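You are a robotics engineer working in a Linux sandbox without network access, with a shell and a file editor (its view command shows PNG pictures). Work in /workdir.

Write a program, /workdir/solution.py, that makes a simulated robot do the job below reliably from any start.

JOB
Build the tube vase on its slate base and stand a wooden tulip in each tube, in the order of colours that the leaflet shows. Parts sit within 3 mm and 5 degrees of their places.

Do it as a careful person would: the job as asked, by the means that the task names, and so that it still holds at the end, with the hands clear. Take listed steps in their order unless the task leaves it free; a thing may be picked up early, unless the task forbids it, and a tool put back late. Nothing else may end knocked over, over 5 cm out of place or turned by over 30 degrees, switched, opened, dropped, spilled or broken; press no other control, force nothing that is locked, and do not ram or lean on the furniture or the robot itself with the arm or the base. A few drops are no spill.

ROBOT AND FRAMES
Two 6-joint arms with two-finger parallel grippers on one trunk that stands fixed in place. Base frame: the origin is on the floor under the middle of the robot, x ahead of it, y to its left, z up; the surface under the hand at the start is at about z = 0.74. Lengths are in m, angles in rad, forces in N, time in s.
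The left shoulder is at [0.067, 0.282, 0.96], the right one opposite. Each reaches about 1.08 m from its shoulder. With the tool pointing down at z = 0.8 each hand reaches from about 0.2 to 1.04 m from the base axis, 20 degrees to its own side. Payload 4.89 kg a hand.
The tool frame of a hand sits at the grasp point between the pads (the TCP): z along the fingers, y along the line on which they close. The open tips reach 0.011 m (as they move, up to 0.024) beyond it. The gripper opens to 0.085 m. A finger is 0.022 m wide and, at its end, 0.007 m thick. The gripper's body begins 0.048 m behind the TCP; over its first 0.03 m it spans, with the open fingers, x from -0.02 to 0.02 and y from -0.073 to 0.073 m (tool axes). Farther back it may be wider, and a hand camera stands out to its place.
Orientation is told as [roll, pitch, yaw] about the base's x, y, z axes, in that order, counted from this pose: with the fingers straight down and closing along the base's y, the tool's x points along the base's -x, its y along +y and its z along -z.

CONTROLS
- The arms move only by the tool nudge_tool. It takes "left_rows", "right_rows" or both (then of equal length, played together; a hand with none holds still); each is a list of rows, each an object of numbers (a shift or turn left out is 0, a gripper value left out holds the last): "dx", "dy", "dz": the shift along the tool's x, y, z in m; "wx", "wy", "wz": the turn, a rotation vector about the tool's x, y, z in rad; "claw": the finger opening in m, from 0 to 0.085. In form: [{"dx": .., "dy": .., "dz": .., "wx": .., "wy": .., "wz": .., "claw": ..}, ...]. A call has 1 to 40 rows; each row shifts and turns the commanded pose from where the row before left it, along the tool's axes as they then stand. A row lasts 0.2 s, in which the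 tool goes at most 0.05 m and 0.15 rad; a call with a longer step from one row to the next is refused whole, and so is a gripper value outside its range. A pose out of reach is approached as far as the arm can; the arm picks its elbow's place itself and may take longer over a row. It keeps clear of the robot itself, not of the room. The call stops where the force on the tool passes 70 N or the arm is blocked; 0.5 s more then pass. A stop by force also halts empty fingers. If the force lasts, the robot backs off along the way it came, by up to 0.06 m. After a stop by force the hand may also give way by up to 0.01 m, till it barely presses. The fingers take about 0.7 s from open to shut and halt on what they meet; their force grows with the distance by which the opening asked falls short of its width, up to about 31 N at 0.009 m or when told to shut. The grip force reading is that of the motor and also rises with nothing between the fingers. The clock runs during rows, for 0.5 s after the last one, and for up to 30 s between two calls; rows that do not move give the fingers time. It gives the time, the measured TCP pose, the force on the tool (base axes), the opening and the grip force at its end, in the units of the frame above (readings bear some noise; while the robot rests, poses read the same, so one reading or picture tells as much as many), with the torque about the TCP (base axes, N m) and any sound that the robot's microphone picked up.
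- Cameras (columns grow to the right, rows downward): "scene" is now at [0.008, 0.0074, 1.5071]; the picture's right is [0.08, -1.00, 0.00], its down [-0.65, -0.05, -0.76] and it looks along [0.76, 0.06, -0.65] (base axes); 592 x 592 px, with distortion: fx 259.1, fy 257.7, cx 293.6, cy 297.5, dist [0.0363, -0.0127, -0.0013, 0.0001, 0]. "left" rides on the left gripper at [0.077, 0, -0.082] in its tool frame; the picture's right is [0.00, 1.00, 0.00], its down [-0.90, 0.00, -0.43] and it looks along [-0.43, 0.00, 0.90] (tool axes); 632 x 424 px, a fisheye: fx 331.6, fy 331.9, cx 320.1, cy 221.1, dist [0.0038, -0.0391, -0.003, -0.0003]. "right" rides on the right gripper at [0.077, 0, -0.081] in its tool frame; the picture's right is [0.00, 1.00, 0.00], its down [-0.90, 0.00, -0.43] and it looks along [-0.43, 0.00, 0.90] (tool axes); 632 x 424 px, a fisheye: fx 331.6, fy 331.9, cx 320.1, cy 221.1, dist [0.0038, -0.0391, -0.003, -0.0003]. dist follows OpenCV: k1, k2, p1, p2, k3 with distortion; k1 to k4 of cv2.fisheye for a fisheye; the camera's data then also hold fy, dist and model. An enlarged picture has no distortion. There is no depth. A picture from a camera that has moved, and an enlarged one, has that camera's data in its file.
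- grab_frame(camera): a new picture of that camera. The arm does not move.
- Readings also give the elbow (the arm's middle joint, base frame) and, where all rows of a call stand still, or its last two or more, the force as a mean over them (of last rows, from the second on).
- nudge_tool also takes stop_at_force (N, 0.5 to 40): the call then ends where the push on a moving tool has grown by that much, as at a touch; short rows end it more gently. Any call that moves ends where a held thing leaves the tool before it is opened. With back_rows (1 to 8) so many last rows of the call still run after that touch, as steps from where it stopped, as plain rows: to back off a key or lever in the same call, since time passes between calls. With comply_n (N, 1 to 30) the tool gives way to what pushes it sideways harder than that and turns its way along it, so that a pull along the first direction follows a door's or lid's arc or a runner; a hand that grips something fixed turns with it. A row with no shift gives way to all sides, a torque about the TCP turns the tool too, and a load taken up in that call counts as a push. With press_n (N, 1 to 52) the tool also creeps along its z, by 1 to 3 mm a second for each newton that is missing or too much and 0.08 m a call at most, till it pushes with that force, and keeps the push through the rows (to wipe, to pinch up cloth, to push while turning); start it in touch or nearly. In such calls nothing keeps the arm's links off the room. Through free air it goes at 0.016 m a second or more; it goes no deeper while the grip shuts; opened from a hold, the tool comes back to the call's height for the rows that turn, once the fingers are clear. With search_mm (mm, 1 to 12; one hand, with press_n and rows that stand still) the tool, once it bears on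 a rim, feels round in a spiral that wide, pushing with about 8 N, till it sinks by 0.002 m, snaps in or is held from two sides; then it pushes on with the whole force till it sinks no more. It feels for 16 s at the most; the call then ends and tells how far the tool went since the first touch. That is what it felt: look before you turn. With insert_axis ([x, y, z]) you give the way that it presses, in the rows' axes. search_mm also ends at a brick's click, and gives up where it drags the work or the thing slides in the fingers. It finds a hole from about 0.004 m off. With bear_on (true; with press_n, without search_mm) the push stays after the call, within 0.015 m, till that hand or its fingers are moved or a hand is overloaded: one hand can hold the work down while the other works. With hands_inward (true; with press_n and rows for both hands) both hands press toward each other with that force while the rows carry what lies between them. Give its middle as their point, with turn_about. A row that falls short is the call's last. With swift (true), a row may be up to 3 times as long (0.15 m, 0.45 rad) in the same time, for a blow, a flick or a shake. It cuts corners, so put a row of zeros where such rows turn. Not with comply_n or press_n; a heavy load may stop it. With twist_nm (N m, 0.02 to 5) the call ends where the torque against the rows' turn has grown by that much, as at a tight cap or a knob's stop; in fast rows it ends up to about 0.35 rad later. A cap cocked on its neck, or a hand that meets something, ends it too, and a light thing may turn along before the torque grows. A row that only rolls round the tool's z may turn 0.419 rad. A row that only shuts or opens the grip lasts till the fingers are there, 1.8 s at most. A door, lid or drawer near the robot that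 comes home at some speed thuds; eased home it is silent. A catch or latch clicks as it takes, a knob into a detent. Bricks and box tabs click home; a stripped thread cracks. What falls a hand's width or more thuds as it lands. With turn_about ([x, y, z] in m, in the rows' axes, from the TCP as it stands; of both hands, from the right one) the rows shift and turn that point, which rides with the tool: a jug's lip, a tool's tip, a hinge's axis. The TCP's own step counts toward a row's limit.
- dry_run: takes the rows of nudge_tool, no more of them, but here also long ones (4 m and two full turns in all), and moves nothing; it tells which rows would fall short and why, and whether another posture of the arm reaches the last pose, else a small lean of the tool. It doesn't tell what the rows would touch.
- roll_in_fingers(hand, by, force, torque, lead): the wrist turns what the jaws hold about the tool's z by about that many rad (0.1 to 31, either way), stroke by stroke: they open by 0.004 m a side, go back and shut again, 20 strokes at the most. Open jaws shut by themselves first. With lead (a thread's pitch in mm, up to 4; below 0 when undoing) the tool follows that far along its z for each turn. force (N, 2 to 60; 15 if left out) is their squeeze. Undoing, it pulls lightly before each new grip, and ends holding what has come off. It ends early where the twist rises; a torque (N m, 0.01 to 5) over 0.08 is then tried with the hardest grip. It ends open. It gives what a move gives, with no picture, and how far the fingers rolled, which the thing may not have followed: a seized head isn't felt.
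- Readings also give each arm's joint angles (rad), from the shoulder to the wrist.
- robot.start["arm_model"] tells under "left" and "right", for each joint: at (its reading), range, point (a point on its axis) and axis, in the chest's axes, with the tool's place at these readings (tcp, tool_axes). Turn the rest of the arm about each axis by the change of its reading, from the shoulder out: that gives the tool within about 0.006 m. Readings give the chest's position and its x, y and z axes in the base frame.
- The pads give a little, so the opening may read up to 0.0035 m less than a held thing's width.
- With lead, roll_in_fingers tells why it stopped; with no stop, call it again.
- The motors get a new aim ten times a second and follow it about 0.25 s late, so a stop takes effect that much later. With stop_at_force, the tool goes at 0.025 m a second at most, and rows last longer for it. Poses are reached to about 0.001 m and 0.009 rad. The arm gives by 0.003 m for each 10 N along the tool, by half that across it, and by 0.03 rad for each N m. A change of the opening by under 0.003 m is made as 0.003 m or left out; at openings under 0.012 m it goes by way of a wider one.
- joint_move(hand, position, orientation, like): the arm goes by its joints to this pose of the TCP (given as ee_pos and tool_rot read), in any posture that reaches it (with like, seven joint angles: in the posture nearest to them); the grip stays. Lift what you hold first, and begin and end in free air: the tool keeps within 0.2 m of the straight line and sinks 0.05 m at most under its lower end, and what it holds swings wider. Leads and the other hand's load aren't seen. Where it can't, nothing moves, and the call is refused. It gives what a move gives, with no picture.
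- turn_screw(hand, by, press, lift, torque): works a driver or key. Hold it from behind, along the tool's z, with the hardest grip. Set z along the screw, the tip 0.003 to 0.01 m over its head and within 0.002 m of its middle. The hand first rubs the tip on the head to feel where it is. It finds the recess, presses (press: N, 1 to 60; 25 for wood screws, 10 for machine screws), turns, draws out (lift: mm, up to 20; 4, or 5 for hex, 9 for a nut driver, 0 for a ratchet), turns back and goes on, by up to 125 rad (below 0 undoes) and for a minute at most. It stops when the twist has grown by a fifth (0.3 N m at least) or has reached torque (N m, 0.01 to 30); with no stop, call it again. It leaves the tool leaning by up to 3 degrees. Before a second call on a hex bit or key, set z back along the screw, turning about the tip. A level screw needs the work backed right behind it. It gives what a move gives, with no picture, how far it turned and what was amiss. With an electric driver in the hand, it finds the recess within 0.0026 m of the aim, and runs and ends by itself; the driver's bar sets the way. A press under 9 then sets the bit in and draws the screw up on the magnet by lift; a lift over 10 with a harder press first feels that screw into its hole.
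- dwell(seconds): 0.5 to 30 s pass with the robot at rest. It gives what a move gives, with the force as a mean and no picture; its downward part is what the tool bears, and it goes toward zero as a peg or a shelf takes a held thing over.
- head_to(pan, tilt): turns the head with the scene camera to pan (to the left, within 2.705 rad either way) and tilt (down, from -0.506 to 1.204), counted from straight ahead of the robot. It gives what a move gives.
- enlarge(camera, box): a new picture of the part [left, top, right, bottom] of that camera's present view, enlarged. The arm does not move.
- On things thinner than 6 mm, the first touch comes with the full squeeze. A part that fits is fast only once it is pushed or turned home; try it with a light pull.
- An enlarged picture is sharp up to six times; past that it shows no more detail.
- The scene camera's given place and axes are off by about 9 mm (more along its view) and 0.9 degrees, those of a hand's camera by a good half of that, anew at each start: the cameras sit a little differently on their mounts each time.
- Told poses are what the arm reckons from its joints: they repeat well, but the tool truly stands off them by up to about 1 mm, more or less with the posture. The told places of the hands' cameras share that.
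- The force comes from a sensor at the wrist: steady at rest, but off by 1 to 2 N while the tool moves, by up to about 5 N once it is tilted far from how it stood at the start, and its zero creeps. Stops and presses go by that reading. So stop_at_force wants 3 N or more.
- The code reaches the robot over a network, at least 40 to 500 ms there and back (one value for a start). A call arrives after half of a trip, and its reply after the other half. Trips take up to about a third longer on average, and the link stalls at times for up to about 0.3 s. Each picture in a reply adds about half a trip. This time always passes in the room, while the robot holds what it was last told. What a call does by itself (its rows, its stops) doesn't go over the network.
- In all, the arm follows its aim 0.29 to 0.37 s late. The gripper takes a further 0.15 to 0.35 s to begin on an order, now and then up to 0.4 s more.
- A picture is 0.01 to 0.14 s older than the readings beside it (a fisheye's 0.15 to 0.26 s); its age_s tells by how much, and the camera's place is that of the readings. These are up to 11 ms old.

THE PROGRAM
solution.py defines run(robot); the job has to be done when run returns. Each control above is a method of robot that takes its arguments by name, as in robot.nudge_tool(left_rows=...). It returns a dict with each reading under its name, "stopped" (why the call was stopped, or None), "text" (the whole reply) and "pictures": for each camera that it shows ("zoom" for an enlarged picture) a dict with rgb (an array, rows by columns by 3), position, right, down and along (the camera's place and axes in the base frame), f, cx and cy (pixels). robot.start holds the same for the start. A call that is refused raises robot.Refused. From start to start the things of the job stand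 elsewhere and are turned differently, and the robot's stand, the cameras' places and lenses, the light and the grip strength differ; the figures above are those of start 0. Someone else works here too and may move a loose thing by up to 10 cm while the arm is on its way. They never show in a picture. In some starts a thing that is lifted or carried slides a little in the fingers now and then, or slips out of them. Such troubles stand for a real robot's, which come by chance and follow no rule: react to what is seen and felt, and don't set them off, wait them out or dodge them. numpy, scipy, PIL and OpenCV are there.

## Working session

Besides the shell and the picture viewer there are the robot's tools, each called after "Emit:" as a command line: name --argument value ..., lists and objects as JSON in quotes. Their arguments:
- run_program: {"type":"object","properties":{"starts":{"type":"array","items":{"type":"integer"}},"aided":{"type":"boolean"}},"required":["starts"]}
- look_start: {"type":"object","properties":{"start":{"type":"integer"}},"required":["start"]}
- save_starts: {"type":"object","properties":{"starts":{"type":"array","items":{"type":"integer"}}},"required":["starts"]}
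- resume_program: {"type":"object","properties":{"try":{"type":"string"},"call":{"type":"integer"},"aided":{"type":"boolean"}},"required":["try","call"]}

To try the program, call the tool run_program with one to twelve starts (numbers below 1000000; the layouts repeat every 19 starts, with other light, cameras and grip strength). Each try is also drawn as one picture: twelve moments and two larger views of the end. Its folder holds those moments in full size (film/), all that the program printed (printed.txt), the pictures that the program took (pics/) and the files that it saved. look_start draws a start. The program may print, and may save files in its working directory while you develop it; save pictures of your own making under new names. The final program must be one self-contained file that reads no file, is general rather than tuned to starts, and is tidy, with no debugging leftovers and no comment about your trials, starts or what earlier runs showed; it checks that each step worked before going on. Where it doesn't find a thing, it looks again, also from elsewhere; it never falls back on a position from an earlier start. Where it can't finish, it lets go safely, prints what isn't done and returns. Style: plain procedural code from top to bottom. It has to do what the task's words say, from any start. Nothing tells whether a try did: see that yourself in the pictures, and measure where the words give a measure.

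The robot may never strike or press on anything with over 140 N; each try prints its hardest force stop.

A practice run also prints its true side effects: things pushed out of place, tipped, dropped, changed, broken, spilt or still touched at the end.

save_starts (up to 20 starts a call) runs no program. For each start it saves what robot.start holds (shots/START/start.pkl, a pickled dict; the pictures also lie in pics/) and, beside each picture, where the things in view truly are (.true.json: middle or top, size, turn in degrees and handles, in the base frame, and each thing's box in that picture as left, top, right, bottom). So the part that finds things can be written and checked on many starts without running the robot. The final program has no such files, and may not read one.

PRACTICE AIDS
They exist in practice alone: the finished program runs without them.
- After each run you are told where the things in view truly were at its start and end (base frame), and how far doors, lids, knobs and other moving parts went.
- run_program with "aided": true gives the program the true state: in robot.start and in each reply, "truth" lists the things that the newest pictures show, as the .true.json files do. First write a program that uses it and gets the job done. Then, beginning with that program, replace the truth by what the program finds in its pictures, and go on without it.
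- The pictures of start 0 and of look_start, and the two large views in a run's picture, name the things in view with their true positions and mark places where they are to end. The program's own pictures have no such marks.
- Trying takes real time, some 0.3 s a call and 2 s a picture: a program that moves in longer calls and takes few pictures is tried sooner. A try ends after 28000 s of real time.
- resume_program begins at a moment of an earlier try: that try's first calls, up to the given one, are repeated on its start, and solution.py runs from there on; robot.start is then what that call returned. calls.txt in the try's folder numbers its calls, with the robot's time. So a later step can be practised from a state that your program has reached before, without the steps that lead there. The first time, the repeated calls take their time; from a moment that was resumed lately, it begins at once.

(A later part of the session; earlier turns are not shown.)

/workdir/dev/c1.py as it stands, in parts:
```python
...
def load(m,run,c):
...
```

Emit:
run_program --starts '[177,178,179,180,181,182,183,184,186,187]' --aided true

```text
start 177: the program ran to its end; ended at 838 s after 504 calls; force stops 0; side effects: vase tulip orange is still touched; picture: runs/052_start177/film.png
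truly, at the start (base frame, m): slate base middle [0.87, -0.008, 0.752], turned -89.0 degrees; oak upright middle [0.789, -0.246, 0.822], turned -92.0 degrees; oak upright middle [0.787, -0.326, 0.822], turned -92.0 degrees; wide rail middle [0.653, -0.042, 0.746], turned -92.0 degrees; narrow rail middle [0.762, 0.007, 0.746], turned -82.0 degrees; glass tube middle [0.717, -0.237, 0.809], turned -74.0 degrees; wooden tulip middle [0.748, 0.325, 0.77], turned -91.0 degrees; glass tube middle [1.028, -0.237, 0.809], turned -149.0 degrees; wooden tulip middle [0.746, 0.225, 0.77], turned -91.0 degrees; glass tube middle [0.636, -0.266, 0.809], turned 163.0 degrees; wooden tulip middle [0.75, 0.425, 0.77], turned -91.0 degrees; glass tube middle [0.695, -0.351, 0.809], turned -22.0 degrees; wooden tulip middle [0.747, 0.275, 0.77], turned -91.0 degrees; glass tube middle [0.638, -0.323, 0.809], turned 36.0 degrees; wooden tulip middle [0.749, 0.375, 0.77], turned -91.0 degrees; tulip rest middle [0.746, 0.325, 0.756], turned -91.0 degrees
truly, at the end (base frame, m): slate base middle [0.87, -0.008, 0.752], turned -89.0 degrees; oak upright middle [0.867, 0.126, 0.814], turned -89.0 degrees; oak upright middle [0.872, -0.142, 0.814], turned -89.0 degrees; wide rail middle [0.87, -0.008, 0.806], turned 91.0 degrees; narrow rail middle [0.87, -0.008, 0.866], turned -89.0 degrees; glass tube middle [0.872, -0.104, 0.827], turned -73.0 degrees; wooden tulip middle [0.748, 0.326, 0.77], turned -91.0 degrees; glass tube middle [1.028, -0.237, 0.809], turned -149.0 degrees; wooden tulip middle [0.747, 0.226, 0.77], turned -91.0 degrees; glass tube middle [0.636, -0.266, 0.809], turned 163.0 degrees; wooden tulip middle [0.75, 0.426, 0.77], turned -91.0 degrees; glass tube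 middle [0.695, -0.351, 0.809], turned -22.0 degrees; wooden tulip middle [0.747, 0.276, 0.77], turned -91.0 degrees; glass tube middle [0.638, -0.323, 0.809], turned 36.0 degrees; wooden tulip middle [0.873, -0.11, 0.89], turned -84.0 degrees; tube block middle [0.819, -0.307, 0.756], turned -92.0 degrees
Trouble: the fingers are 12 mm apart, and the tulip 4 is 7 mm across.
Stopped: experiment over.
Not done: the second tulip from the right, the third tulip from the right, the fourth tulip from the right, the fifth tulip from the right, the foot of tulip 4 in the middle of its tube.

start 178: the program ran to its end; ended at 714 s after 486 calls; force stops 0; side effects: none; picture: runs/052_start178/film.png
truly, at the start (base frame, m): slate base middle [0.897, 0.041, 0.752], turned -86.0 degrees; oak upright middle [0.833, -0.205, 0.822], turned -90.0 degrees; oak upright middle [0.833, -0.285, 0.822], turned -90.0 degrees; wide rail middle [0.7, 0.045, 0.746], turned -91.0 degrees; narrow rail middle [0.788, 0.028, 0.746], turned -89.0 degrees; glass tube middle [0.636, -0.02, 0.809], turned -14.0 degrees; wooden tulip middle [0.786, 0.363, 0.77], turned -85.0 degrees; glass tube middle [1.031, -0.204, 0.809], turned -76.0 degrees; wooden tulip middle [0.795, 0.264, 0.77], turned -85.0 degrees; glass tube middle [0.966, -0.402, 0.809], turned 22.0 degrees; wooden tulip middle [0.777, 0.463, 0.77], turned -85.0 degrees; glass tube middle [0.708, -0.212, 0.809], turned 12.0 degrees; wooden tulip middle [0.791, 0.313, 0.77], turned -85.0 degrees; glass tube middle [0.684, -0.155, 0.809], turned -82.0 degrees; wooden tulip middle [0.782, 0.413, 0.77], turned -85.0 degrees; tulip rest middle [0.784, 0.364, 0.756], turned -85.0 degrees
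truly, at the end (base frame, m): slate base middle [0.897, 0.041, 0.752], turned -86.0 degrees; oak upright middle [0.906, -0.093, 0.814], turned -86.0 degrees; oak upright middle [0.889, 0.174, 0.814], turned -86.0 degrees; wide rail middle [0.898, 0.041, 0.806], turned -86.0 degrees; narrow rail middle [0.898, 0.041, 0.866], turned -86.0 degrees; glass tube middle [0.636, -0.02, 0.809], turned -14.0 degrees; wooden tulip middle [0.786, 0.363, 0.77], turned -85.0 degrees; glass tube middle [1.031, -0.204, 0.809], turned -76.0 degrees; wooden tulip middle [0.795, 0.264, 0.77], turned -85.0 degrees; glass tube middle [0.966, -0.402, 0.809], turned 22.0 degrees; wooden tulip middle [0.777, 0.463, 0.77], turned -85.0 degrees; glass tube middle [0.708, -0.212, 0.809], turned 12.0 degrees; wooden tulip middle [0.791, 0.313, 0.77], turned -85.0 degrees; glass tube middle [0.904, -0.055, 0.827], turned -93.0 degrees; wooden tulip middle [0.902, -0.051, 0.886], turned -125.0 degrees; tube block middle [0.865, -0.265, 0.756], turned -90.0 degrees
Stopped: experiment over.
Not done: the second tulip from the right, the third tulip from the right, the fourth tulip from the right, the fifth tulip from the right, the foot of tulip 2 in the middle of its tube.

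start 179: the program ran to its end; ended at 606 s after 444 calls; force stops 0; side effects: none; picture: runs/052_start179/film.png
truly, at the start (base frame, m): slate base middle [0.786, -0.012, 0.752], turned -91.0 degrees; oak upright middle [0.713, -0.249, 0.822], turned -88.0 degrees; oak upright middle [0.716, -0.329, 0.822], turned -88.0 degrees; wide rail middle [0.58, -0.015, 0.746], turned -98.0 degrees; narrow rail middle [0.688, -0.014, 0.746], turned -93.0 degrees; glass tube middle [0.889, -0.168, 0.809], turned 35.0 degrees; wooden tulip middle [0.732, 0.303, 0.77], turned -100.0 degrees; glass tube middle [0.994, -0.324, 0.809], turned 122.0 degrees; wooden tulip middle [0.716, 0.205, 0.77], turned -100.0 degrees; glass tube middle [0.595, -0.234, 0.809], turned 59.0 degrees; wooden tulip middle [0.749, 0.402, 0.77], turned -100.0 degrees; glass tube middle [1.015, -0.214, 0.809], turned -84.0 degrees; wooden tulip middle [0.724, 0.254, 0.77], turned -100.0 degrees; glass tube middle [0.6, -0.372, 0.809], turned -121.0 degrees; wooden tulip middle [0.741, 0.353, 0.77], turned -100.0 degrees; tulip rest middle [0.73, 0.305, 0.756], turned -100.0 degrees
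truly, at the end (base frame, m): slate base middle [0.786, -0.012, 0.752], turned -91.0 degrees; oak upright middle [0.783, -0.146, 0.814], turned -91.0 degrees; oak upright middle [0.789, 0.122, 0.814], turned -91.0 degrees; wide rail middle [0.786, -0.012, 0.806], turned -91.0 degrees; narrow rail middle [0.787, -0.012, 0.866], turned -91.0 degrees; glass tube middle [0.889, -0.168, 0.809], turned 35.0 degrees; wooden tulip middle [0.732, 0.303, 0.77], turned -100.0 degrees; glass tube middle [0.994, -0.324, 0.809], turned 122.0 degrees; wooden tulip middle [0.716, 0.205, 0.77], turned -100.0 degrees; glass tube middle [0.785, -0.108, 0.827], turned 43.0 degrees; wooden tulip middle [0.749, 0.402, 0.77], turned -100.0 degrees; glass tube middle [1.015, -0.214, 0.809], turned -84.0 degrees; wooden tulip middle [0.724, 0.254, 0.77], turned -100.0 degrees; glass tube middle [0.6, -0.37, 0.809], turned -120.0 degrees; wooden tulip middle [0.78, -0.106, 0.886], turned -108.0 degrees; tube block middle [0.747, -0.307, 0.756], turned -88.0 degrees
Trouble: the left hand was stopped: stopped in row 5 (left hand): the held thing left the tool; the commanded pose is now the measured one.
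Stopped: experiment over.
Not done: the second tulip from the right, the third tulip from the right, the fourth tulip from the right, the fifth tulip from the right, the foot of tulip 2 in the middle of its tube.

start 180: the program ran to its end; ended at 1186 s after 639 calls; force stops 0; side effects: none; picture: runs/052_start180/film.png
truly, at the start (base frame, m): slate base middle [0.832, 0.08, 0.752], turned -93.0 degrees; oak upright middle [0.756, -0.184, 0.822], turned -89.0 degrees; oak upright middle [0.758, -0.264, 0.822], turned -89.0 degrees; wide rail middle [0.658, 0.061, 0.746], turned -90.0 degrees; narrow rail middle [0.732, 0.091, 0.746], turned -90.0 degrees; glass tube middle [0.587, 0.055, 0.809], turned 139.0 degrees; wooden tulip middle [0.808, 0.413, 0.77], turned -88.0 degrees; glass tube middle [0.921, 0.031, 0.809], turned -6.0 degrees; wooden tulip middle [0.812, 0.314, 0.77], turned -88.0 degrees; glass tube middle [0.632, -0.212, 0.809], turned -112.0 degrees; wooden tulip middle [0.804, 0.513, 0.77], turned -88.0 degrees; glass tube middle [0.952, -0.098, 0.809], turned -120.0 degrees; wooden tulip middle [0.81, 0.364, 0.77], turned -88.0 degrees; glass tube middle [1.012, -0.107, 0.809], turned -52.0 degrees; wooden tulip middle [0.806, 0.463, 0.77], turned -88.0 degrees; tulip rest middle [0.805, 0.414, 0.756], turned -88.0 degrees
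truly, at the end (base frame, m): slate base middle [0.832, 0.08, 0.752], turned -93.0 degrees; oak upright middle [0.825, -0.054, 0.814], turned -93.0 degrees; oak upright middle [0.839, 0.214, 0.814], turned -93.0 degrees; wide rail middle [0.832, 0.08, 0.806], turned 87.0 degrees; narrow rail middle [0.832, 0.08, 0.866], turned -93.0 degrees; glass tube middle [0.827, -0.016, 0.827], turned 150.0 degrees; wooden tulip middle [0.808, 0.413, 0.77], turned -88.0 degrees; glass tube middle [0.921, 0.031, 0.809], turned -6.0 degrees; wooden tulip middle [0.812, 0.314, 0.77], turned -88.0 degrees; glass tube middle [0.632, -0.212, 0.809], turned -112.0 degrees; wooden tulip middle [0.804, 0.513, 0.77], turned -88.0 degrees; glass tube middle [0.952, -0.098, 0.809], turned -120.0 degrees; wooden tulip middle [0.81, 0.364, 0.77], turned -88.0 degrees; glass tube middle [1.012, -0.107, 0.809], turned -52.0 degrees; wooden tulip middle [0.824, -0.021, 0.886], turned -110.0 degrees; tube block middle [0.79, -0.243, 0.756], turned -89.0 degrees
Stopped: experiment over.
Not done: the second tulip from the right, the third tulip from the right, the fourth tulip from the right, the fifth tulip from the right, the foot of tulip 1 in the middle of its tube.

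start 181: the program ran to its end; ended at 1142 s after 702 calls; force stops 0; side effects: none; picture: runs/052_start181/film.png
truly, at the start (base frame, m): slate base middle [0.793, 0.011, 0.752], turned -96.0 degrees; oak upright middle [0.733, -0.255, 0.822], turned -90.0 degrees; oak upright middle [0.733, -0.335, 0.822], turned -90.0 degrees; wide rail middle [0.601, -0.044, 0.746], turned -86.0 degrees; narrow rail middle [0.692, 0.007, 0.746], turned -91.0 degrees; glass tube middle [0.908, -0.362, 0.809], turned 52.0 degrees; wooden tulip middle [0.747, 0.322, 0.77], turned -88.0 degrees; glass tube middle [0.892, -0.064, 0.809], turned 2.0 degrees; wooden tulip middle [0.75, 0.222, 0.77], turned -88.0 degrees; glass tube middle [0.885, -0.277, 0.809], turned -21.0 degrees; wooden tulip middle [0.743, 0.422, 0.77], turned -88.0 degrees; glass tube middle [0.922, -0.153, 0.809], turned 84.0 degrees; wooden tulip middle [0.749, 0.272, 0.77], turned -88.0 degrees; glass tube middle [0.561, -0.258, 0.809], turned -95.0 degrees; wooden tulip middle [0.745, 0.372, 0.77], turned -88.0 degrees; tulip rest middle [0.744, 0.323, 0.756], turned -88.0 degrees
truly, at the end (base frame, m): slate base middle [0.793, 0.011, 0.752], turned -96.0 degrees; oak upright middle [0.78, -0.122, 0.814], turned -96.0 degrees; oak upright middle [0.807, 0.145, 0.814], turned -96.0 degrees; wide rail middle [0.794, 0.011, 0.806], turned -96.0 degrees; narrow rail middle [0.794, 0.011, 0.866], turned -96.0 degrees; glass tube middle [0.908, -0.362, 0.809], turned 52.0 degrees; wooden tulip middle [0.747, 0.322, 0.77], turned -88.0 degrees; glass tube middle [0.892, -0.064, 0.809], turned 2.0 degrees; wooden tulip middle [0.75, 0.222, 0.77], turned -88.0 degrees;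 glass tube middle [0.885, -0.277, 0.809], turned -21.0 degrees; wooden tulip middle [0.743, 0.422, 0.77], turned -88.0 degrees; glass tube middle [0.922, -0.153, 0.809], turned 84.0 degrees; wooden tulip middle [0.749, 0.272, 0.77], turned -88.0 degrees; glass tube middle [0.785, -0.084, 0.827], turned -101.0 degrees; wooden tulip middle [0.787, -0.089, 0.886], turned -114.0 degrees; tube block middle [0.765, -0.315, 0.756], turned -90.0 degrees
Trouble: the narrow rail is no longer where it was.
Stopped: experiment over.
Not done: the second tulip from the right, the third tulip from the right, the fourth tulip from the right, the fifth tulip from the right, the foot of tulip 4 in the middle of its tube.

start 182: the program ran to its end; ended at 963 s after 639 calls; force stops 0; side effects: none; picture: runs/052_start182/film.png
truly, at the start (base frame, m): slate base middle [0.819, 0.003, 0.752], turned 88.0 degrees; oak upright middle [0.733, -0.255, 0.822], turned -90.0 degrees; oak upright middle [0.733, -0.335, 0.822], turned -90.0 degrees; wide rail middle [0.61, -0.053, 0.746], turned 89.0 degrees; narrow rail middle [0.69, 0.016, 0.746], turned -91.0 degrees; glass tube middle [0.63, -0.33, 0.809], turned 70.0 degrees; wooden tulip middle [0.745, 0.32, 0.77], turned -87.0 degrees; glass tube middle [0.969, -0.173, 0.809], turned 55.0 degrees; wooden tulip middle [0.749, 0.22, 0.77], turned -87.0 degrees; glass tube middle [0.809, -0.181, 0.809], turned -118.0 degrees; wooden tulip middle [0.74, 0.42, 0.77], turned -87.0 degrees; glass tube middle [0.619, -0.271, 0.809], turned -85.0 degrees; wooden tulip middle [0.747, 0.27, 0.77], turned -87.0 degrees; glass tube middle [0.901, -0.152, 0.809], turned 65.0 degrees; wooden tulip middle [0.742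, 0.37, 0.77], turned -87.0 degrees; tulip rest middle [0.742, 0.32, 0.756], turned -87.0 degrees
truly, at the end (base frame, m): slate base middle [0.819, 0.003, 0.752], turned 88.0 degrees; oak upright middle [0.814, -0.131, 0.814], turned -92.0 degrees; oak upright middle [0.824, 0.136, 0.814], turned -92.0 degrees; wide rail middle [0.82, 0.002, 0.806], turned 88.0 degrees; narrow rail middle [0.819, 0.002, 0.866], turned -92.0 degrees; glass tube middle [0.63, -0.33, 0.809], turned 70.0 degrees; wooden tulip middle [0.745, 0.32, 0.77], turned -87.0 degrees; glass tube middle [0.969, -0.173, 0.809], turned 55.0 degrees; wooden tulip middle [0.749, 0.22, 0.77], turned -87.0 degrees; glass tube middle [0.809, -0.181, 0.809], turned -118.0 degrees; wooden tulip middle [0.74, 0.42, 0.77], turned -87.0 degrees; glass tube middle [0.816, -0.094, 0.827], turned -103.0 degrees; wooden tulip middle [0.747, 0.27, 0.77], turned -87.0 degrees; glass tube middle [0.901, -0.152, 0.809], turned 65.0 degrees; wooden tulip middle [0.816, -0.095, 0.886], turned -110.0 degrees; tube block middle [0.765, -0.315, 0.756], turned -90.0 degrees
Stopped: experiment over.
Not done: the second tulip from the right, the third tulip from the right, the fourth tulip from the right, the fifth tulip from the right, the foot of tulip 3 in the middle of its tube.

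start 183: the program ran to its end; ended at 1134 s after 854 calls; force stops 0; side effects: none; picture: runs/052_start183/film.png
truly, at the start (base frame, m): slate base middle [0.805, 0.008, 0.752], turned -93.0 degrees; oak upright middle [0.733, -0.255, 0.822], turned -90.0 degrees; oak upright middle [0.733, -0.335, 0.822], turned -90.0 degrees; wide rail middle [0.577, -0.002, 0.746], turned -95.0 degrees; narrow rail middle [0.684, -0.012, 0.746], turned -78.0 degrees; glass tube middle [0.622, -0.236, 0.809], turned 9.0 degrees; wooden tulip middle [0.75, 0.314, 0.77], turned -90.0 degrees; glass tube middle [0.923, -0.242, 0.809], turned 168.0 degrees; wooden tulip middle [0.75, 0.214, 0.77], turned -90.0 degrees; glass tube middle [0.586, -0.338, 0.809], turned 139.0 degrees; wooden tulip middle [0.751, 0.414, 0.77], turned -90.0 degrees; glass tube middle [0.568, -0.206, 0.809], turned 137.0 degrees; wooden tulip middle [0.75, 0.264, 0.77], turned -90.0 degrees; glass tube middle [0.897, -0.389, 0.809], turned 103.0 degrees; wooden tulip middle [0.75, 0.364, 0.77], turned -90.0 degrees; tube block middle [0.765, -0.315, 0.756], turned -90.0 degrees
truly, at the end (base frame, m): slate base middle [0.805, 0.008, 0.752], turned -93.0 degrees; oak upright middle [0.812, 0.142, 0.814], turned -93.0 degrees; oak upright middle [0.797, -0.125, 0.814], turned -93.0 degrees; wide rail middle [0.805, 0.008, 0.806], turned -93.0 degrees; narrow rail middle [0.805, 0.008, 0.866], turned -93.0 degrees; glass tube middle [0.622, -0.236, 0.809], turned 9.0 degrees; wooden tulip middle [0.75, 0.314, 0.77], turned -90.0 degrees; glass tube middle [0.923, -0.242, 0.809], turned 168.0 degrees; wooden tulip middle [0.749, 0.214, 0.77], turned -90.0 degrees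; glass tube middle [0.586, -0.338, 0.809], turned 139.0 degrees; wooden tulip middle [0.751, 0.414, 0.77], turned -90.0 degrees; glass tube middle [0.799, -0.087, 0.827], turned 119.0 degrees; wooden tulip middle [0.75, 0.264, 0.77], turned -90.0 degrees; glass tube middle [0.897, -0.389, 0.809], turned 103.0 degrees; wooden tulip middle [0.803, -0.09, 0.886], turned -110.0 degrees; tube block middle [0.765, -0.315, 0.756], turned -90.0 degrees
Trouble: the right hand was stopped: stopped in row 5 (right hand): the held thing left the tool; the commanded pose is now the measured one.
Trouble: the narrow rail is no longer where it was.
Trouble: the left hand was stopped: stopped in row 6 (left hand): the held thing left the tool; the commanded pose is now the measured one.
Stopped: experiment over.
Not done: the second tulip from the right, the third tulip from the right, the fourth tulip from the right, the fifth tulip from the right, the foot of tulip 4 in the middle of its tube.

start 184: the program ran to its end; ended at 911 s after 644 calls; force stops 0; side effects: none; picture: runs/052_start184/film.png
truly, at the start (base frame, m): slate base middle [0.853, 0.097, 0.752], turned -89.0 degrees; oak upright middle [0.777, -0.163, 0.822], turned -90.0 degrees; oak upright middle [0.777, -0.243, 0.822], turned -90.0 degrees; wide rail middle [0.63, 0.1, 0.746], turned -85.0 degrees; narrow rail middle [0.736, 0.088, 0.746], turned -83.0 degrees; glass tube middle [0.693, -0.17, 0.809], turned 49.0 degrees; wooden tulip middle [0.781, 0.409, 0.77], turned -90.0 degrees; glass tube middle [0.613, -0.175, 0.809], turned -158.0 degrees; wooden tulip middle [0.781, 0.309, 0.77], turned -90.0 degrees; glass tube middle [0.703, -0.286, 0.809], turned -176.0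 degrees; wooden tulip middle [0.782, 0.509, 0.77], turned -90.0 degrees; glass tube middle [0.986, -0.028, 0.809], turned 171.0 degrees; wooden tulip middle [0.781, 0.359, 0.77], turned -90.0 degrees; glass tube middle [0.916, -0.232, 0.809], turned -156.0 degrees; wooden tulip middle [0.782, 0.459, 0.77], turned -90.0 degrees; tube block middle [0.809, -0.224, 0.756], turned -90.0 degrees
truly, at the end (base frame, m): slate base middle [0.853, 0.097, 0.752], turned -89.0 degrees; oak upright middle [0.855, -0.038, 0.814], turned -89.0 degrees; oak upright middle [0.851, 0.23, 0.814], turned -89.0 degrees; wide rail middle [0.853, 0.096, 0.806], turned -89.0 degrees; narrow rail middle [0.853, 0.096, 0.866], turned -89.0 degrees; glass tube middle [0.693, -0.17, 0.809], turned 49.0 degrees; wooden tulip middle [0.781, 0.409, 0.77], turned -90.0 degrees; glass tube middle [0.854, 0.0, 0.827], turned -172.0 degrees; wooden tulip middle [0.781, 0.309, 0.77], turned -90.0 degrees; glass tube middle [0.703, -0.286, 0.809], turned -176.0 degrees; wooden tulip middle [0.782, 0.509, 0.77], turned -90.0 degrees; glass tube middle [0.986, -0.028, 0.809], turned 171.0 degrees; wooden tulip middle [0.781, 0.359, 0.77], turned -90.0 degrees; glass tube middle [0.916, -0.232, 0.809], turned -156.0 degrees; wooden tulip middle [0.849, -0.001, 0.886], turned -106.0 degrees; tube block middle [0.809, -0.224, 0.756], turned -90.0 degrees
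Stopped: experiment over.
Not done: the second tulip from the right, the third tulip from the right, the fourth tulip from the right, the fifth tulip from the right, the foot of tulip 4 in the middle of its tube.

start 186: the program ran to its end; ended at 887 s after 641 calls; force stops 0; side effects: none; picture: runs/052_start186/film.png
truly, at the start (base frame, m): slate base middle [0.772, 0.116, 0.752], turned -91.0 degrees; oak upright middle [0.699, -0.187, 0.822], turned -88.0 degrees; oak upright middle [0.702, -0.267, 0.822], turned -88.0 degrees; wide rail middle [0.572, 0.098, 0.746], turned -83.0 degrees; narrow rail middle [0.678, 0.092, 0.746], turned -93.0 degrees; glass tube middle [1.009, 0.031, 0.809], turned -107.0 degrees; wooden tulip middle [0.723, 0.414, 0.77], turned -90.0 degrees; glass tube middle [0.951, -0.268, 0.809], turned 119.0 degrees; wooden tulip middle [0.723, 0.314, 0.77], turned -90.0 degrees; glass tube middle [0.888, -0.106, 0.809], turned 72.0 degrees; wooden tulip middle [0.723, 0.514, 0.77], turned -90.0 degrees; glass tube middle [0.542, -0.088, 0.809], turned 87.0 degrees; wooden tulip middle [0.723, 0.364, 0.77], turned -90.0 degrees; glass tube middle [0.569, -0.145, 0.809], turned 48.0 degrees; wooden tulip middle [0.723, 0.464, 0.77], turned -90.0 degrees; tube block middle [0.733, -0.246, 0.756], turned -88.0 degrees
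truly, at the end (base frame, m): slate base middle [0.772, 0.116, 0.752], turned -91.0 degrees; oak upright middle [0.774, 0.249, 0.814], turned -91.0 degrees; oak upright middle [0.77, -0.019, 0.814], turned -91.0 degrees; wide rail middle [0.772, 0.115, 0.806], turned -91.0 degrees; narrow rail middle [0.772, 0.115, 0.866], turned -91.0 degrees; glass tube middle [1.009, 0.031, 0.809], turned -107.0 degrees; wooden tulip middle [0.723, 0.414, 0.77], turned -90.0 degrees; glass tube middle [0.951, -0.268, 0.809], turned 119.0 degrees; wooden tulip middle [0.723, 0.314, 0.77], turned -90.0 degrees; glass tube middle [0.888, -0.106, 0.809], turned 72.0 degrees; wooden tulip middle [0.723, 0.514, 0.77], turned -90.0 degrees; glass tube middle [0.771, 0.019, 0.827], turned 71.0 degrees; wooden tulip middle [0.723, 0.364, 0.77], turned -90.0 degrees; glass tube middle [0.569, -0.145, 0.809], turned 48.0 degrees; wooden tulip middle [0.772, 0.014, 0.886], turned -108.0 degrees; tube block middle [0.733, -0.246, 0.756], turned -88.0 degrees
Stopped: experiment over.
Not done: the second tulip from the right, the third tulip from the right, the fourth tulip from the right, the fifth tulip from the right, the foot of tulip 4 in the middle of its tube.

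start 187: the program ran to its end; ended at 891 s after 653 calls; force stops 0; side effects: none; picture: runs/052_start187/film.png
truly, at the start (base frame, m): slate base middle [0.792, 0.005, 0.752], turned -91.0 degrees; oak upright middle [0.733, -0.255, 0.822], turned -90.0 degrees; oak upright middle [0.733, -0.335, 0.822], turned -90.0 degrees; wide rail middle [0.576, -0.001, 0.746], turned -76.0 degrees; narrow rail middle [0.68, -0.022, 0.746], turned -90.0 degrees; glass tube middle [0.899, -0.402, 0.809], turned -46.0 degrees; wooden tulip middle [0.706, 0.312, 0.77], turned -89.0 degrees; glass tube middle [0.976, -0.16, 0.809], turned -11.0 degrees; wooden tulip middle [0.708, 0.212, 0.77], turned -89.0 degrees; glass tube middle [0.901, -0.13, 0.809], turned -79.0 degrees; wooden tulip middle [0.705, 0.412, 0.77], turned -89.0 degrees; glass tube middle [0.657, -0.336, 0.809], turned -128.0 degrees; wooden tulip middle [0.707, 0.262, 0.77], turned -89.0 degrees; glass tube middle [0.639, -0.211, 0.809], turned 116.0 degrees; wooden tulip middle [0.706, 0.362, 0.77], turned -89.0 degrees; tube block middle [0.765, -0.315, 0.756], turned -90.0 degrees
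truly, at the end (base frame, m): slate base middle [0.792, 0.005, 0.752], turned -91.0 degrees; oak upright middle [0.794, 0.138, 0.814], turned -91.0 degrees; oak upright middle [0.79, -0.13, 0.814], turned -91.0 degrees; wide rail middle [0.792, 0.004, 0.806], turned -91.0 degrees; narrow rail middle [0.792, 0.004, 0.866], turned -91.0 degrees; glass tube middle [0.899, -0.402, 0.809], turned -46.0 degrees; wooden tulip middle [0.706, 0.312, 0.77], turned -89.0 degrees; glass tube middle [0.976, -0.16, 0.809], turned -11.0 degrees; wooden tulip middle [0.708, 0.212, 0.77], turned -89.0 degrees; glass tube middle [0.901, -0.13, 0.809], turned -79.0 degrees; wooden tulip middle [0.705, 0.412, 0.77], turned -89.0 degrees; glass tube middle [0.657, -0.336, 0.809], turned -128.0 degrees; wooden tulip middle [0.707, 0.262, 0.77], turned -89.0 degrees; glass tube middle [0.791, -0.092, 0.827], turned 99.0 degrees; wooden tulip middle [0.794, -0.096, 0.886], turned -109.0 degrees; tube block middle [0.765, -0.315, 0.756], turned -90.0 degrees
Stopped: experiment over.
Not done: the second tulip from the right, the third tulip from the right, the fourth tulip from the right, the fifth tulip from the right, the foot of tulip 5 in the middle of its tube.
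```

```bash
cd /workdir; ls runs | tail -15; for d in runs/052_start*; do echo $d; grep -h "RESULT\|TROUBLE" $d/log.txt | tail -3; done 2>/dev/null | head -80
```

```text
050_start173
050_start174
050_start175
050_start176
051_start143
052_start177
052_start178
052_start179
052_start180
052_start181
052_start182
052_start183
052_start184
052_start186
052_start187
runs/052_start177
#490 RESULT 10 0.0022 0.0018 30.2 0.032 [-6.937 -3.984] [0.8031 1.179 1.683] 0 [-0.1 0 0.4] True [4 -3 0] 2 -84
#501 RESULT 11 0.0013 0.0002 0.9 0.032 [0.4964 2.797] [0.5158 -0.5294 0.5367] 0 [0 0 0.9] True [1 -6 0] 2 -84
#504 TROUBLE the left hand was stopped: stopped in row 3 (left hand): the held thing left the tool; the commanded pose is now the measured one
runs/052_start178
#472 RESULT 14 0.0022 0.0002 35 0.0319 [-3.579 -0.8337] [-0.5881 0.2166 -0.2435] -1.011 [0.3 -0.2 1.6] True [1 -5 0] 3 -126
#483 RESULT 15 0.0013 0.0008 1.4 0.0319 [0.0458 -2.131] [0.5191 0.717 0.3285] -0.06127 [0.1 -0.1 -0.4] True [1 -4 0] 2 -126
#486 TROUBLE the left hand was stopped: stopped in row 9 (left hand): the held thing left the tool; the commanded pose is now the measured one
runs/052_start179
#430 RESULT 4 0.0022 0.0018 4.3 0.0319 [1.072 -3.768] [-1.175 2.942 3.185] -0.9882 [-0.2 0.3 2.1] True [-3 -2 0] 2 -108
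#441 RESULT 5 0.0013 0.0002 1.6 0.0319 [0.2319 -4.939] [-0.6483 2.043 0.0871] 0.06987 [0 -0.6 0.4] True [-5 1 0] 2 -109
#444 TROUBLE the left hand was stopped: stopped in row 4 (left hand): the held thing left the tool; the commanded pose is now the measured one
runs/052_start180
#617 RESULT 27 0.0013 0.0008 0.8 0.032 [3.335 -4.705] [0.4446 0.8408 0.3474] 0 [0.4 0.1 1.3] True [-3 -3 0] 2 -110
#628 RESULT 28 0.0022 0.0018 4.4 0.032 [-5.237 -1.761] [0.3331 -0.6506 1.978] 0.08884 [0.2 0.1 0.8] True [-5 -2 0] 3 -110
#639 RESULT 29 0.0013 0.0002 1.5 0.032 [1.636 -1.597] [0.3085 -0.2647 0.3676] -0.01132 [0.5 0.4 0.6] True [-3 -5 0] 1 -110
runs/052_start181
#680 RESULT 27 0.0013 0.0008 1.7 0.032 [2.347 1.155] [0.1949 -0.8506 0.5104] 0 [-0.3 0.1 0.7] True [0 -4 0] 0 -113
#691 RESULT 28 0.0022 0.0018 3.3 0.032 [4.601 -0.7463] [-1.29 1.528 2.217] -0.2 [0.6 -0.3 0.5] True [-4 -1 0] 2 -114
#702 RESULT 29 0.0013 0.0002 1 0.032 [3.06 -1.572] [-0.8406 1.359 -0.5169] -0.2 [-0.1 -0.3 1.5] True [2 -5 0] 2 -114
runs/052_start182
#617 RESULT 27 0.0013 0.0008 2.6 0.032 [-10.3 1.572] [1.994 -1.098 -0.049] -0.013 [-0.1 0 0.1] True [4 -1 0] 2 -110
#628 RESULT 28 0.0022 0.0018 6.3 0.032 [2.628 2.245] [-0.6329 0.3776 1.601] 0.1005 [0.5 -0.3 0.5] True [-1 0 0] 0 -109
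#639 RESULT 29 0.0013 0.0002 2.7 0.032 [0.9217 -1.198] [0.6735 0.1121 0.2931] 0.1 [-0.3 0.1 0.8] True [1 -1 0] 0 -110
runs/052_start183
#832 RESULT 27 0.0013 0.0008 1.2 0.032 [-1.92 8.22] [0.4927 -0.9259 0.1366] 0 [-0.2 0.2 0.1] True [-3 3 0] 3 -111
#843 RESULT 28 0.0022 0.0018 3.8 0.032 [-5.338 -4.991] [0.4413 0.919 1.503] 0 [-0.2 -0.4 0.3] True [-5 1 0] 3 -110
#854 RESULT 29 0.0013 0.0002 0.6 0.032 [0.9767 1.386] [0.3431 -0.402 0.9962] -0.005821 [-0.1 -0.1 -0.1] True [4 -3 0] 2 -110
runs/052_start184
#622 RESULT 27 0.0013 0.0008 0.9 0.0321 [-9.299 -6.542] [3.137 1.787 0.5047] 0.1 [0.1 0.6 -0.1] True [-4 0 0] 4 -105
#633 RESULT 28 0.0022 0.0018 2.5 0.0321 [6.594 -2.728] [-0.8431 1.346 0.7195] -0.2 [-0.2 -0.7 -0.4] True [2 -5 0] 3 -106
#644 RESULT 29 0.0013 0.0002 0.3 0.0321 [-7.415 -2.545] [1.263 0.6641 -0.2057] -0.8217 [-0.6 -0.9 1.1] True [-5 -1 0] 3 -106
runs/052_start186
#619 RESULT 27 0.0013 0.0008 1.2 0.032 [3.828 5.911] [-0.4408 -1.723 0.7579] -1.11e-13 [0 0.5 0.2] True [-1 -6 0] 2 -108
#630 RESULT 28 0.0022 0.0018 6.2 0.032 [-7.38 -5.963] [1.282 2.32 1.974] 0 [0 -0.1 0.6] True [-5 -1 0] 3 -108
#641 RESULT 29 0.0013 0.0002 2.3 0.032 [-4.022 -0.897] [-0.1284 0.5873 -0.4582] -1.152 [0.1 -0.7 2.3] True [1 -5 0] 3 -108
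runs/052_start187
#631 RESULT 27 0.0013 0.0008 1.4 0.032 [5.059 3.711] [-1.488 -0.4411 0.5273] -0.1215 [0.1 -0.1 0.3] True [2 -5 0] 3 -108
#642 RESULT 28 0.0022 0.0018 6.3 0.032 [5.983 0.6272] [-1.373 0.2402 1.437] 0.5 [-0.1 -0.2 0.7] True [2 -5 0] 3 -109
#653 RESULT 29 0.0013 0.0002 1.5 0.032 [-1.148 0.8835] [0.705 0.2578 0.0831] 0 [-0.7 -0.2 1.6] True [3 -4 0] 2 -109
```

```bash
cd /workdir; cat dev/exp_many.py; cat src/75_centre.py
```

```text
STEPS[4:9] = STEPS[8:9]

def peek(hand, seat):
    photograph(OTHER[hand], corners_of("tulip", seat, 0.01))
    near = lambda n, z: min([t for t in state['truth'] if t['name'] == n], key=lambda t: np.linalg.norm(apply(seat, (0, 0, z)) - t['centre']))
    t, u = near('wooden tulip', 0.1245), near('glass tube', 0.066)
    return np.subtract(t['centre'], u['centre']) * (1, 1, 0), t

def centre_tulips():
    if not state["off centre"]: return
    import pickle
    name = list(state["off centre"])[0]
    place = state["places"][name]; seat = seat_of(place)
    hand, held_at, stand_off = best_head_grip(name, seat)
    park(OTHER[hand]); travel(hand, stand_off, HEAD_OPENING); check_seated(name, place)
    rng, data = np.random.default_rng(int(seat[0, 3] * 1e6)), []
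    take_by_head(name, hand, held_at, seat)
    width = finger_gap(hand) + 0.0003
    def look():
        pose = fit_stem(close_ups("stem", held_pose(hand), HANDS), held_pose(hand), all_but(name))
        change = twist_of(inverse(held_pose(hand)) @ pose)
        state["held"][hand] = (name, inverse(tool_pose(hand)) @ pose)
        log('hang', change * 1000, pose[:3, 2] * 1000, truth_error("tulip", pose))
        return change
    try:
        for k in range(30):
            short, hover = ((0.0022, 0.0013)[k % 2], (0.0008, 0.0018, 0.0002)[k % 3])
            if k:
                beside = off * HEAD_MIDDLE / 0.1245
                pose = shift(*seat[:3, 3]) @ turn(*np.cross((0, 0, 1), off / 0.1245)) @ shift(*-seat[:3, 3]) @ seat
                move(hand, [shift(*-0.25 * beside) @ pose @ held_at], pace=0.3)
            play(hand, [], rest=4, gap=width - short)
            grip_force, gap, zero = state["readings"][hand + "_grip_force"], finger_gap(hand), np.array(state["readings"][hand + "_wrist_force"])
            if k:
                head = apply(inverse(tool_pose(hand)), head_of(seat) + beside) * (1, 0, 1)
                state["held"][hand] = (name, shift(*head - head_of(inverse(held_at))) @ inverse(held_at))
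            aim = rng.normal(0, 0.002, 2)
            want = shift(*seat[:3, 3]) @ turn(*np.cross((0, 0, 1), (*aim, 0))) @ shift(*-seat[:3, 3]) @ seat
            move(hand, [raised(state["aim"][hand], 0.015), raised(want, DRAWN) @ inverse(state["held"][hand][1])], pace=0.3)
            if k == 0: watch(hand, [seat @ held_at, stand_off])
            look()
            state["aim"][hand] = tool_pose(hand)
            move(hand, [raised(want, DRAWN) @ inverse(state["held"][hand][1])], pace=0.6)
            change = look()
            zero = np.array(state["readings"][hand + "_wrist_force"])
            state["aim"][hand] = tool_pose(hand)
            last = raised(want, hover) @ inverse(state["held"][hand][1])
            through = feel(hand, way_through([state["aim"][hand], last], 0.003), 4)
            before, force = held_pose(hand), np.array(state["readings"][hand + "_wrist_force"]) - zero
            set_fingers(hand, HEAD_OPENING)
            after = held_pose(hand)
            state["held"][hand] = None
            off, t = peek(hand, seat)
            log('RESULT', k, short, hover, grip_force, gap, before[:2, 2] * 1000, (before - seat)[:3, 3] * 1000, (after - before)[2, 3] * 1000, force, through, off * 1000, t['tilt'], t['yaw'])
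            data.append(dict(k=k, short=short, hover=hover, grip=grip_force, gap=gap, before=before, after=after, seat=seat, force=force, through=through, off=off, truth=t, change=change, tool=tool_pose(hand), watcher=tool_pose(OTHER[hand]), hand=hand))
            pickle.dump(data, open('trials.pkl', 'wb'))
    except Trouble as trouble:
        log('TROUBLE', str(trouble))
    raise Impasse("experiment over")
# ---------------------------------------------------------------------------------------------
# Setting a tulip's foot in the middle of its tube. Held by the stem, a tulip cannot be lowered
# all the way, so it is taken once more, by the head.
# ---------------------------------------------------------------------------------------------

HEAD_WIDTH, HEAD_OPENING = 0.033, 0.048     # the finger gap on a tulip's head, and round it


def head_of(pose):
    return apply(pose, (0, 0, HEAD_MIDDLE))


def best_head_grip(name, seat):
    """The hand, the grip in the tulip's frame and the stand-off pose that leave the most room among the heads as they lean."""
    for other in set(TULIPS) & set(state["places"]):
        note(other, "tulip", state["last seen"][other])
    pose, boxes, options = pose_of(name), obstacles([name]), [(np.inf, None, None, None)]
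    set_slate(pose_of("slate"))
    for hand, lean, spin in itertools.product(HANDS, (0.3, 0.5, 0.7, 0.9, 1.1), np.arange(-1.5, 1.6, 0.25)):
        held_at = turn(z=spin) @ shift(z=HEAD_MIDDLE) @ turn(y=-lean) @ DOWN @ shift(z=0.012 - finger_reach(HEAD_WIDTH))
        cost, stand_off = way_out(hand, seat @ held_at, HEAD_OPENING, boxes, DRAWN)
        cost += way_out(hand, pose @ held_at, HEAD_OPENING, boxes, DRAWN)[0] + awkwardness(hand, seat @ held_at)
        options.append((cost + 0.5 * abs(lean - 0.7) + 0.3 * (hand == "right"), hand, held_at, stand_off))
    log('head grip', [(o[0], o[1], o[1] and lean_and_spin(seat @ o[2])) for o in [min(options, key=lambda option: option[0])]])
    return min(options, key=lambda option: option[0])[1:]


def take_by_head(name, hand, held_at, seat):
    """Shuts the fingers on a standing tulip's head, a little toward the tube's axis so that they cannot lever it on the rim."""
    pose = state["last seen"][name]
    beside = (head_of(pose) - head_of(seat)) * (1, 1, 0)
    tool = shift(*head_of(seat) + 0.75 * beside - head_of(pose)) @ pose @ held_at
    settle(hand, raised(tool, DRAWN))
    if not feel(hand, way_through([raised(tool, DRAWN), tool], 0.005), 5) and apart(tool_pose(hand), tool) > 0.003:
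        raise Trouble(f"the fingers met something on their way down to the head of the {name}")
    set_fingers(hand, 0.0)
    log('head gap', finger_gap(hand), state["readings"][hand + "_grip_force"], state["readings"][hand + "_wrist_force"], (tool_pose(hand) - tool)[:3, 3] * 1000)
    try:
        check_grip(hand, f"head of the {name}", HEAD_WIDTH)
    except Trouble:
        set_fingers(hand, HEAD_OPENING)
        raise
    head = apply(inverse(tool_pose(hand)), head_of(seat) + beside) * (1, 0, 1)
    state["held"][hand] = (name, shift(*head - head_of(inverse(held_at))) @ inverse(held_at))


def hang_plumb(hand, seat):
    """Looks how the stem hangs from the fingers, and brings it onto the axis of the tube."""
    name = state["held"][hand][0]
    pose = fit_stem(close_ups("stem", held_pose(hand), HANDS), held_pose(hand), all_but(name))
    log('hang', twist_of(inverse(held_pose(hand) @ shift(z=HEAD_MIDDLE)) @ pose @ shift(z=HEAD_MIDDLE)) * 1000, (inverse(seat) @ pose)[:3, 2:].T * 1000, truth_error("tulip", pose))
    state["held"][hand] = (name, inverse(tool_pose(hand)) @ pose)
    settle(hand, raised(seat, DRAWN) @ inverse(state["held"][hand][1]))


def set_down_by_head(hand, seat):
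    """Lowers the tulip till its foot touches, anew if the readings show the foot beside the middle, and lets go."""
    last = seat @ inverse(state["held"][hand][1])
    for attempt in range(4):
        if finger_gap(hand) < HEAD_WIDTH / 2:
            break
        if attempt:
            state["aim"][hand] = tool_pose(hand)
            play(hand, [raised(last, misfit(hand, seat)[1] + 0.004)])
        feel(hand, way_through([state["aim"][hand], last], 0.003), 4)
        log('set', (inverse(seat) @ held_pose(hand))[:3, 2:].T * 1000, state["readings"][hand + "_wrist_force"], bool(state["readings"]["stopped"]))
        if misfit(hand, seat)[0] < 0.0012:
            break
    state["held"][hand] = None
    set_fingers(hand, HEAD_OPENING)


def centre_tulip(name):
    """Draws a tulip part way out of its tube and sets it down again. Gives True if its foot is then seen in the middle."""
    place = state["places"][name]
    seat = seat_of(place)
    hand, held_at, stand_off = best_head_grip(name, seat)
    if hand is None:
        return False
    park(OTHER[hand])
    travel(hand, stand_off, HEAD_OPENING)
    check_seated(name, place)
    take_by_head(name, hand, held_at, seat)
    try:
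        move(hand, [raised(state["aim"][hand], 0.015), raised(seat, DRAWN) @ inverse(state["held"][hand][1])], pace=0.3)
        watch(hand, [seat @ held_at, stand_off])
        for _ in range(2):
            hang_plumb(hand, seat)
    finally:
        set_down_by_head(hand, seat)
    move(hand, [raised(state["aim"][hand], DRAWN), stand_off], pace=0.4)
    check_seated(name, place)
    log('RESULT', name, (inverse(seat) @ state["last seen"][name])[:3, 2:].T * 1000, truth_error("tulip", state["last seen"][name]))
    return np.hypot(*(inverse(seat) @ state["last seen"][name])[:2, 3]) < 0.003


def centre_tulips():
    """Gives up to three tries to each standing tulip that is not known to be in the middle of its tube."""
    for name in list(state["off centre"]):
        while name in state["places"] and state["off centre"].get(name, 3) < 3:
            state["off centre"][name] += 1
            if centre_tulip(name):
                del state["off centre"][name]
```

```bash
cd /workdir; cat > /tmp/an.py <<'E'
import pickle,glob,numpy as np
D=[]
for f in sorted(glob.glob('runs/052_start*/trials.pkl')):
    d=pickle.load(open(f,'rb'))
    for t in d: t['run']=f.split('/')[1]
    s=[t['truth']['tilt']==0 for t in d]
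    print(f,len(d),sum(s), d[0]['hand'])
    D+=d
st=np.array([t['truth']['tilt']==0 and np.hypot(*t['off'][:2])<0.002 for t in D])
print(len(D),st.sum())
for key in('short','hover'):
    for v in sorted({t[key] for t in D}):
        m=np.array([t[key]==v for t in D]); print(key,v,m.sum(),st[m].sum())
for t,s in zip(D,st):
    if t['truth']['tilt']==0: print(t['run'],t['k'],t['short'],t['hover'],t['grip'],np.round(t['before'][:2,2]*1000,1),np.round((t['before']-t['seat'])[:3,3]*1000,1),np.round(t['off']*1000,1),t['truth']['yaw'])
r=np.array([np.hypot(*t['off'][:2])*1000 for t in D])
print(np.histogram(r,bins=np.arange(0,9)))
E
python /tmp/an.py
```

```text
runs/052_start177/trials.pkl 12 2 left
runs/052_start178/trials.pkl 16 1 left
runs/052_start179/trials.pkl 6 0 left
runs/052_start180/trials.pkl 30 4 left
runs/052_start181/trials.pkl 30 4 left
runs/052_start182/trials.pkl 30 5 left
runs/052_start183/trials.pkl 30 2 left
runs/052_start184/trials.pkl 30 1 left
runs/052_start186/trials.pkl 30 1 left
runs/052_start187/trials.pkl 30 0 left
244 13
short 0.0013 122 8
short 0.0022 122 5
hover 0.0002 81 4
hover 0.0008 82 4
hover 0.0018 81 5
052_start177 7 0.0013 0.0018 1.5 [-3.5  2.8] [ 0.4 -1.   2.1] [-1. -2.  0.] -84.0
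052_start177 8 0.0022 0.0002 3.8 [-2.2  0.6] [1.8 0.  0.5] [ 1. -2.  0.] -84.0
052_start178 13 0.0013 0.0018 1.5 [-4.5  0.9] [-0.3 -0.7  2. ] [0. 1. 0.] -126.0
052_start180 3 0.0013 0.0008 1.1 [4.2 2.5] [-0.8 -0.1  1.6] [-1.  0.  0.] -112.0
052_start180 6 0.0022 0.0008 3.9 [-8.2 -3.7] [0.8 0.3 1.3] [1. 0. 0.] -110.0
052_start180 14 0.0022 0.0002 4.3 [-0.7 -1.8] [-0.   0.5  0.7] [0. 0. 0.] -111.0
052_start180 20 0.0022 0.0002 3.9 [-3.4 -1.1] [ 1.8 -0.9  1.1] [ 2. -1.  0.] -111.0
052_start181 12 0.0022 0.0008 2.8 [-4.6 -5. ] [0.2 1.  0.2] [ 0. -2.  0.] -113.0
052_start181 13 0.0013 0.0018 1.1 [2.9 0. ] [-0.2  0.6  2. ] [-1. -2.  0.] -113.0
052_start181 15 0.0013 0.0008 0.8 [ 1.8 -1.6] [-1.6  0.4  1.8] [-2. -3.  0.] -113.0
052_start181 27 0.0013 0.0008 1.7 [2.3 1.2] [ 0.2 -0.9  0.5] [ 0. -4.  0.] -113.0
052_start182 1 0.0013 0.0018 2.4 [ 2.9 -7.6] [-0.5  1.6  2.2] [-1.  0.  0.] -110.0
052_start182 15 0.0013 0.0008 2.1 [-4.6  5.5] [ 2.4 -1.8  0.5] [ 1. -1.  0.] -109.0
052_start182 25 0.0013 0.0018 2.1 [-1.7  0.3] [-0.2 -0.9  1.8] [ 0. -1.  0.] -110.0
052_start182 28 0.0022 0.0018 6.3 [2.6 2.2] [-0.6  0.4  1.6] [-1.  0.  0.] -109.0
052_start182 29 0.0013 0.0002 2.7 [ 0.9 -1.2] [0.7 0.1 0.3] [ 1. -1.  0.] -110.0
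052_start183 17 0.0013 0.0002 1.2 [-3.5 -4.5] [0.4 1.6 0.2] [0. 0. 0.] -110.0
052_start183 26 0.0022 0.0002 4.5 [-0.7 -6.4] [0.6 1.6 0.6] [ 1. -1.  0.] -110.0
052_start184 25 0.0013 0.0018 0.6 [-2.7 -9. ] [-0.4  1.2  1.6] [1. 1. 0.] -107.0
052_start186 15 0.0013 0.0008 1.9 [ 5.4 -5.7] [-1.9 -0.2 -0.1] [-1. -3.  0.] -108.0
(array([  2,  12,   6,  27,  67, 117,  13,   0]), array([0, 1, 2, 3, 4, 5, 6, 7, 8]))
```

```bash
cd /workdir; cp dev/final_c.py solution.py; python -c "import ast;ast.parse(open('solution.py').read())"; wc solution.py; grep -n "truth\|pickle\|open(\|log(" solution.py | head; md5sum solution.py dev/final_c.py runs/050_start167/solution.py 2>/dev/null
```

```text
  2221  14229 113741 solution.py
345:    return np.clip(np.log(green / np.maximum(red, blue)) / 0.25, 0, 1)
928:    tint = np.log((picture["image"][..., 1] + 12) / (picture["image"][..., 0] + 12))
a03f82f3e1818a9f5c0632e129cb3530  solution.py
a03f82f3e1818a9f5c0632e129cb3530  dev/final_c.py
a03f82f3e1818a9f5c0632e129cb3530  runs/050_start167/solution.py
```

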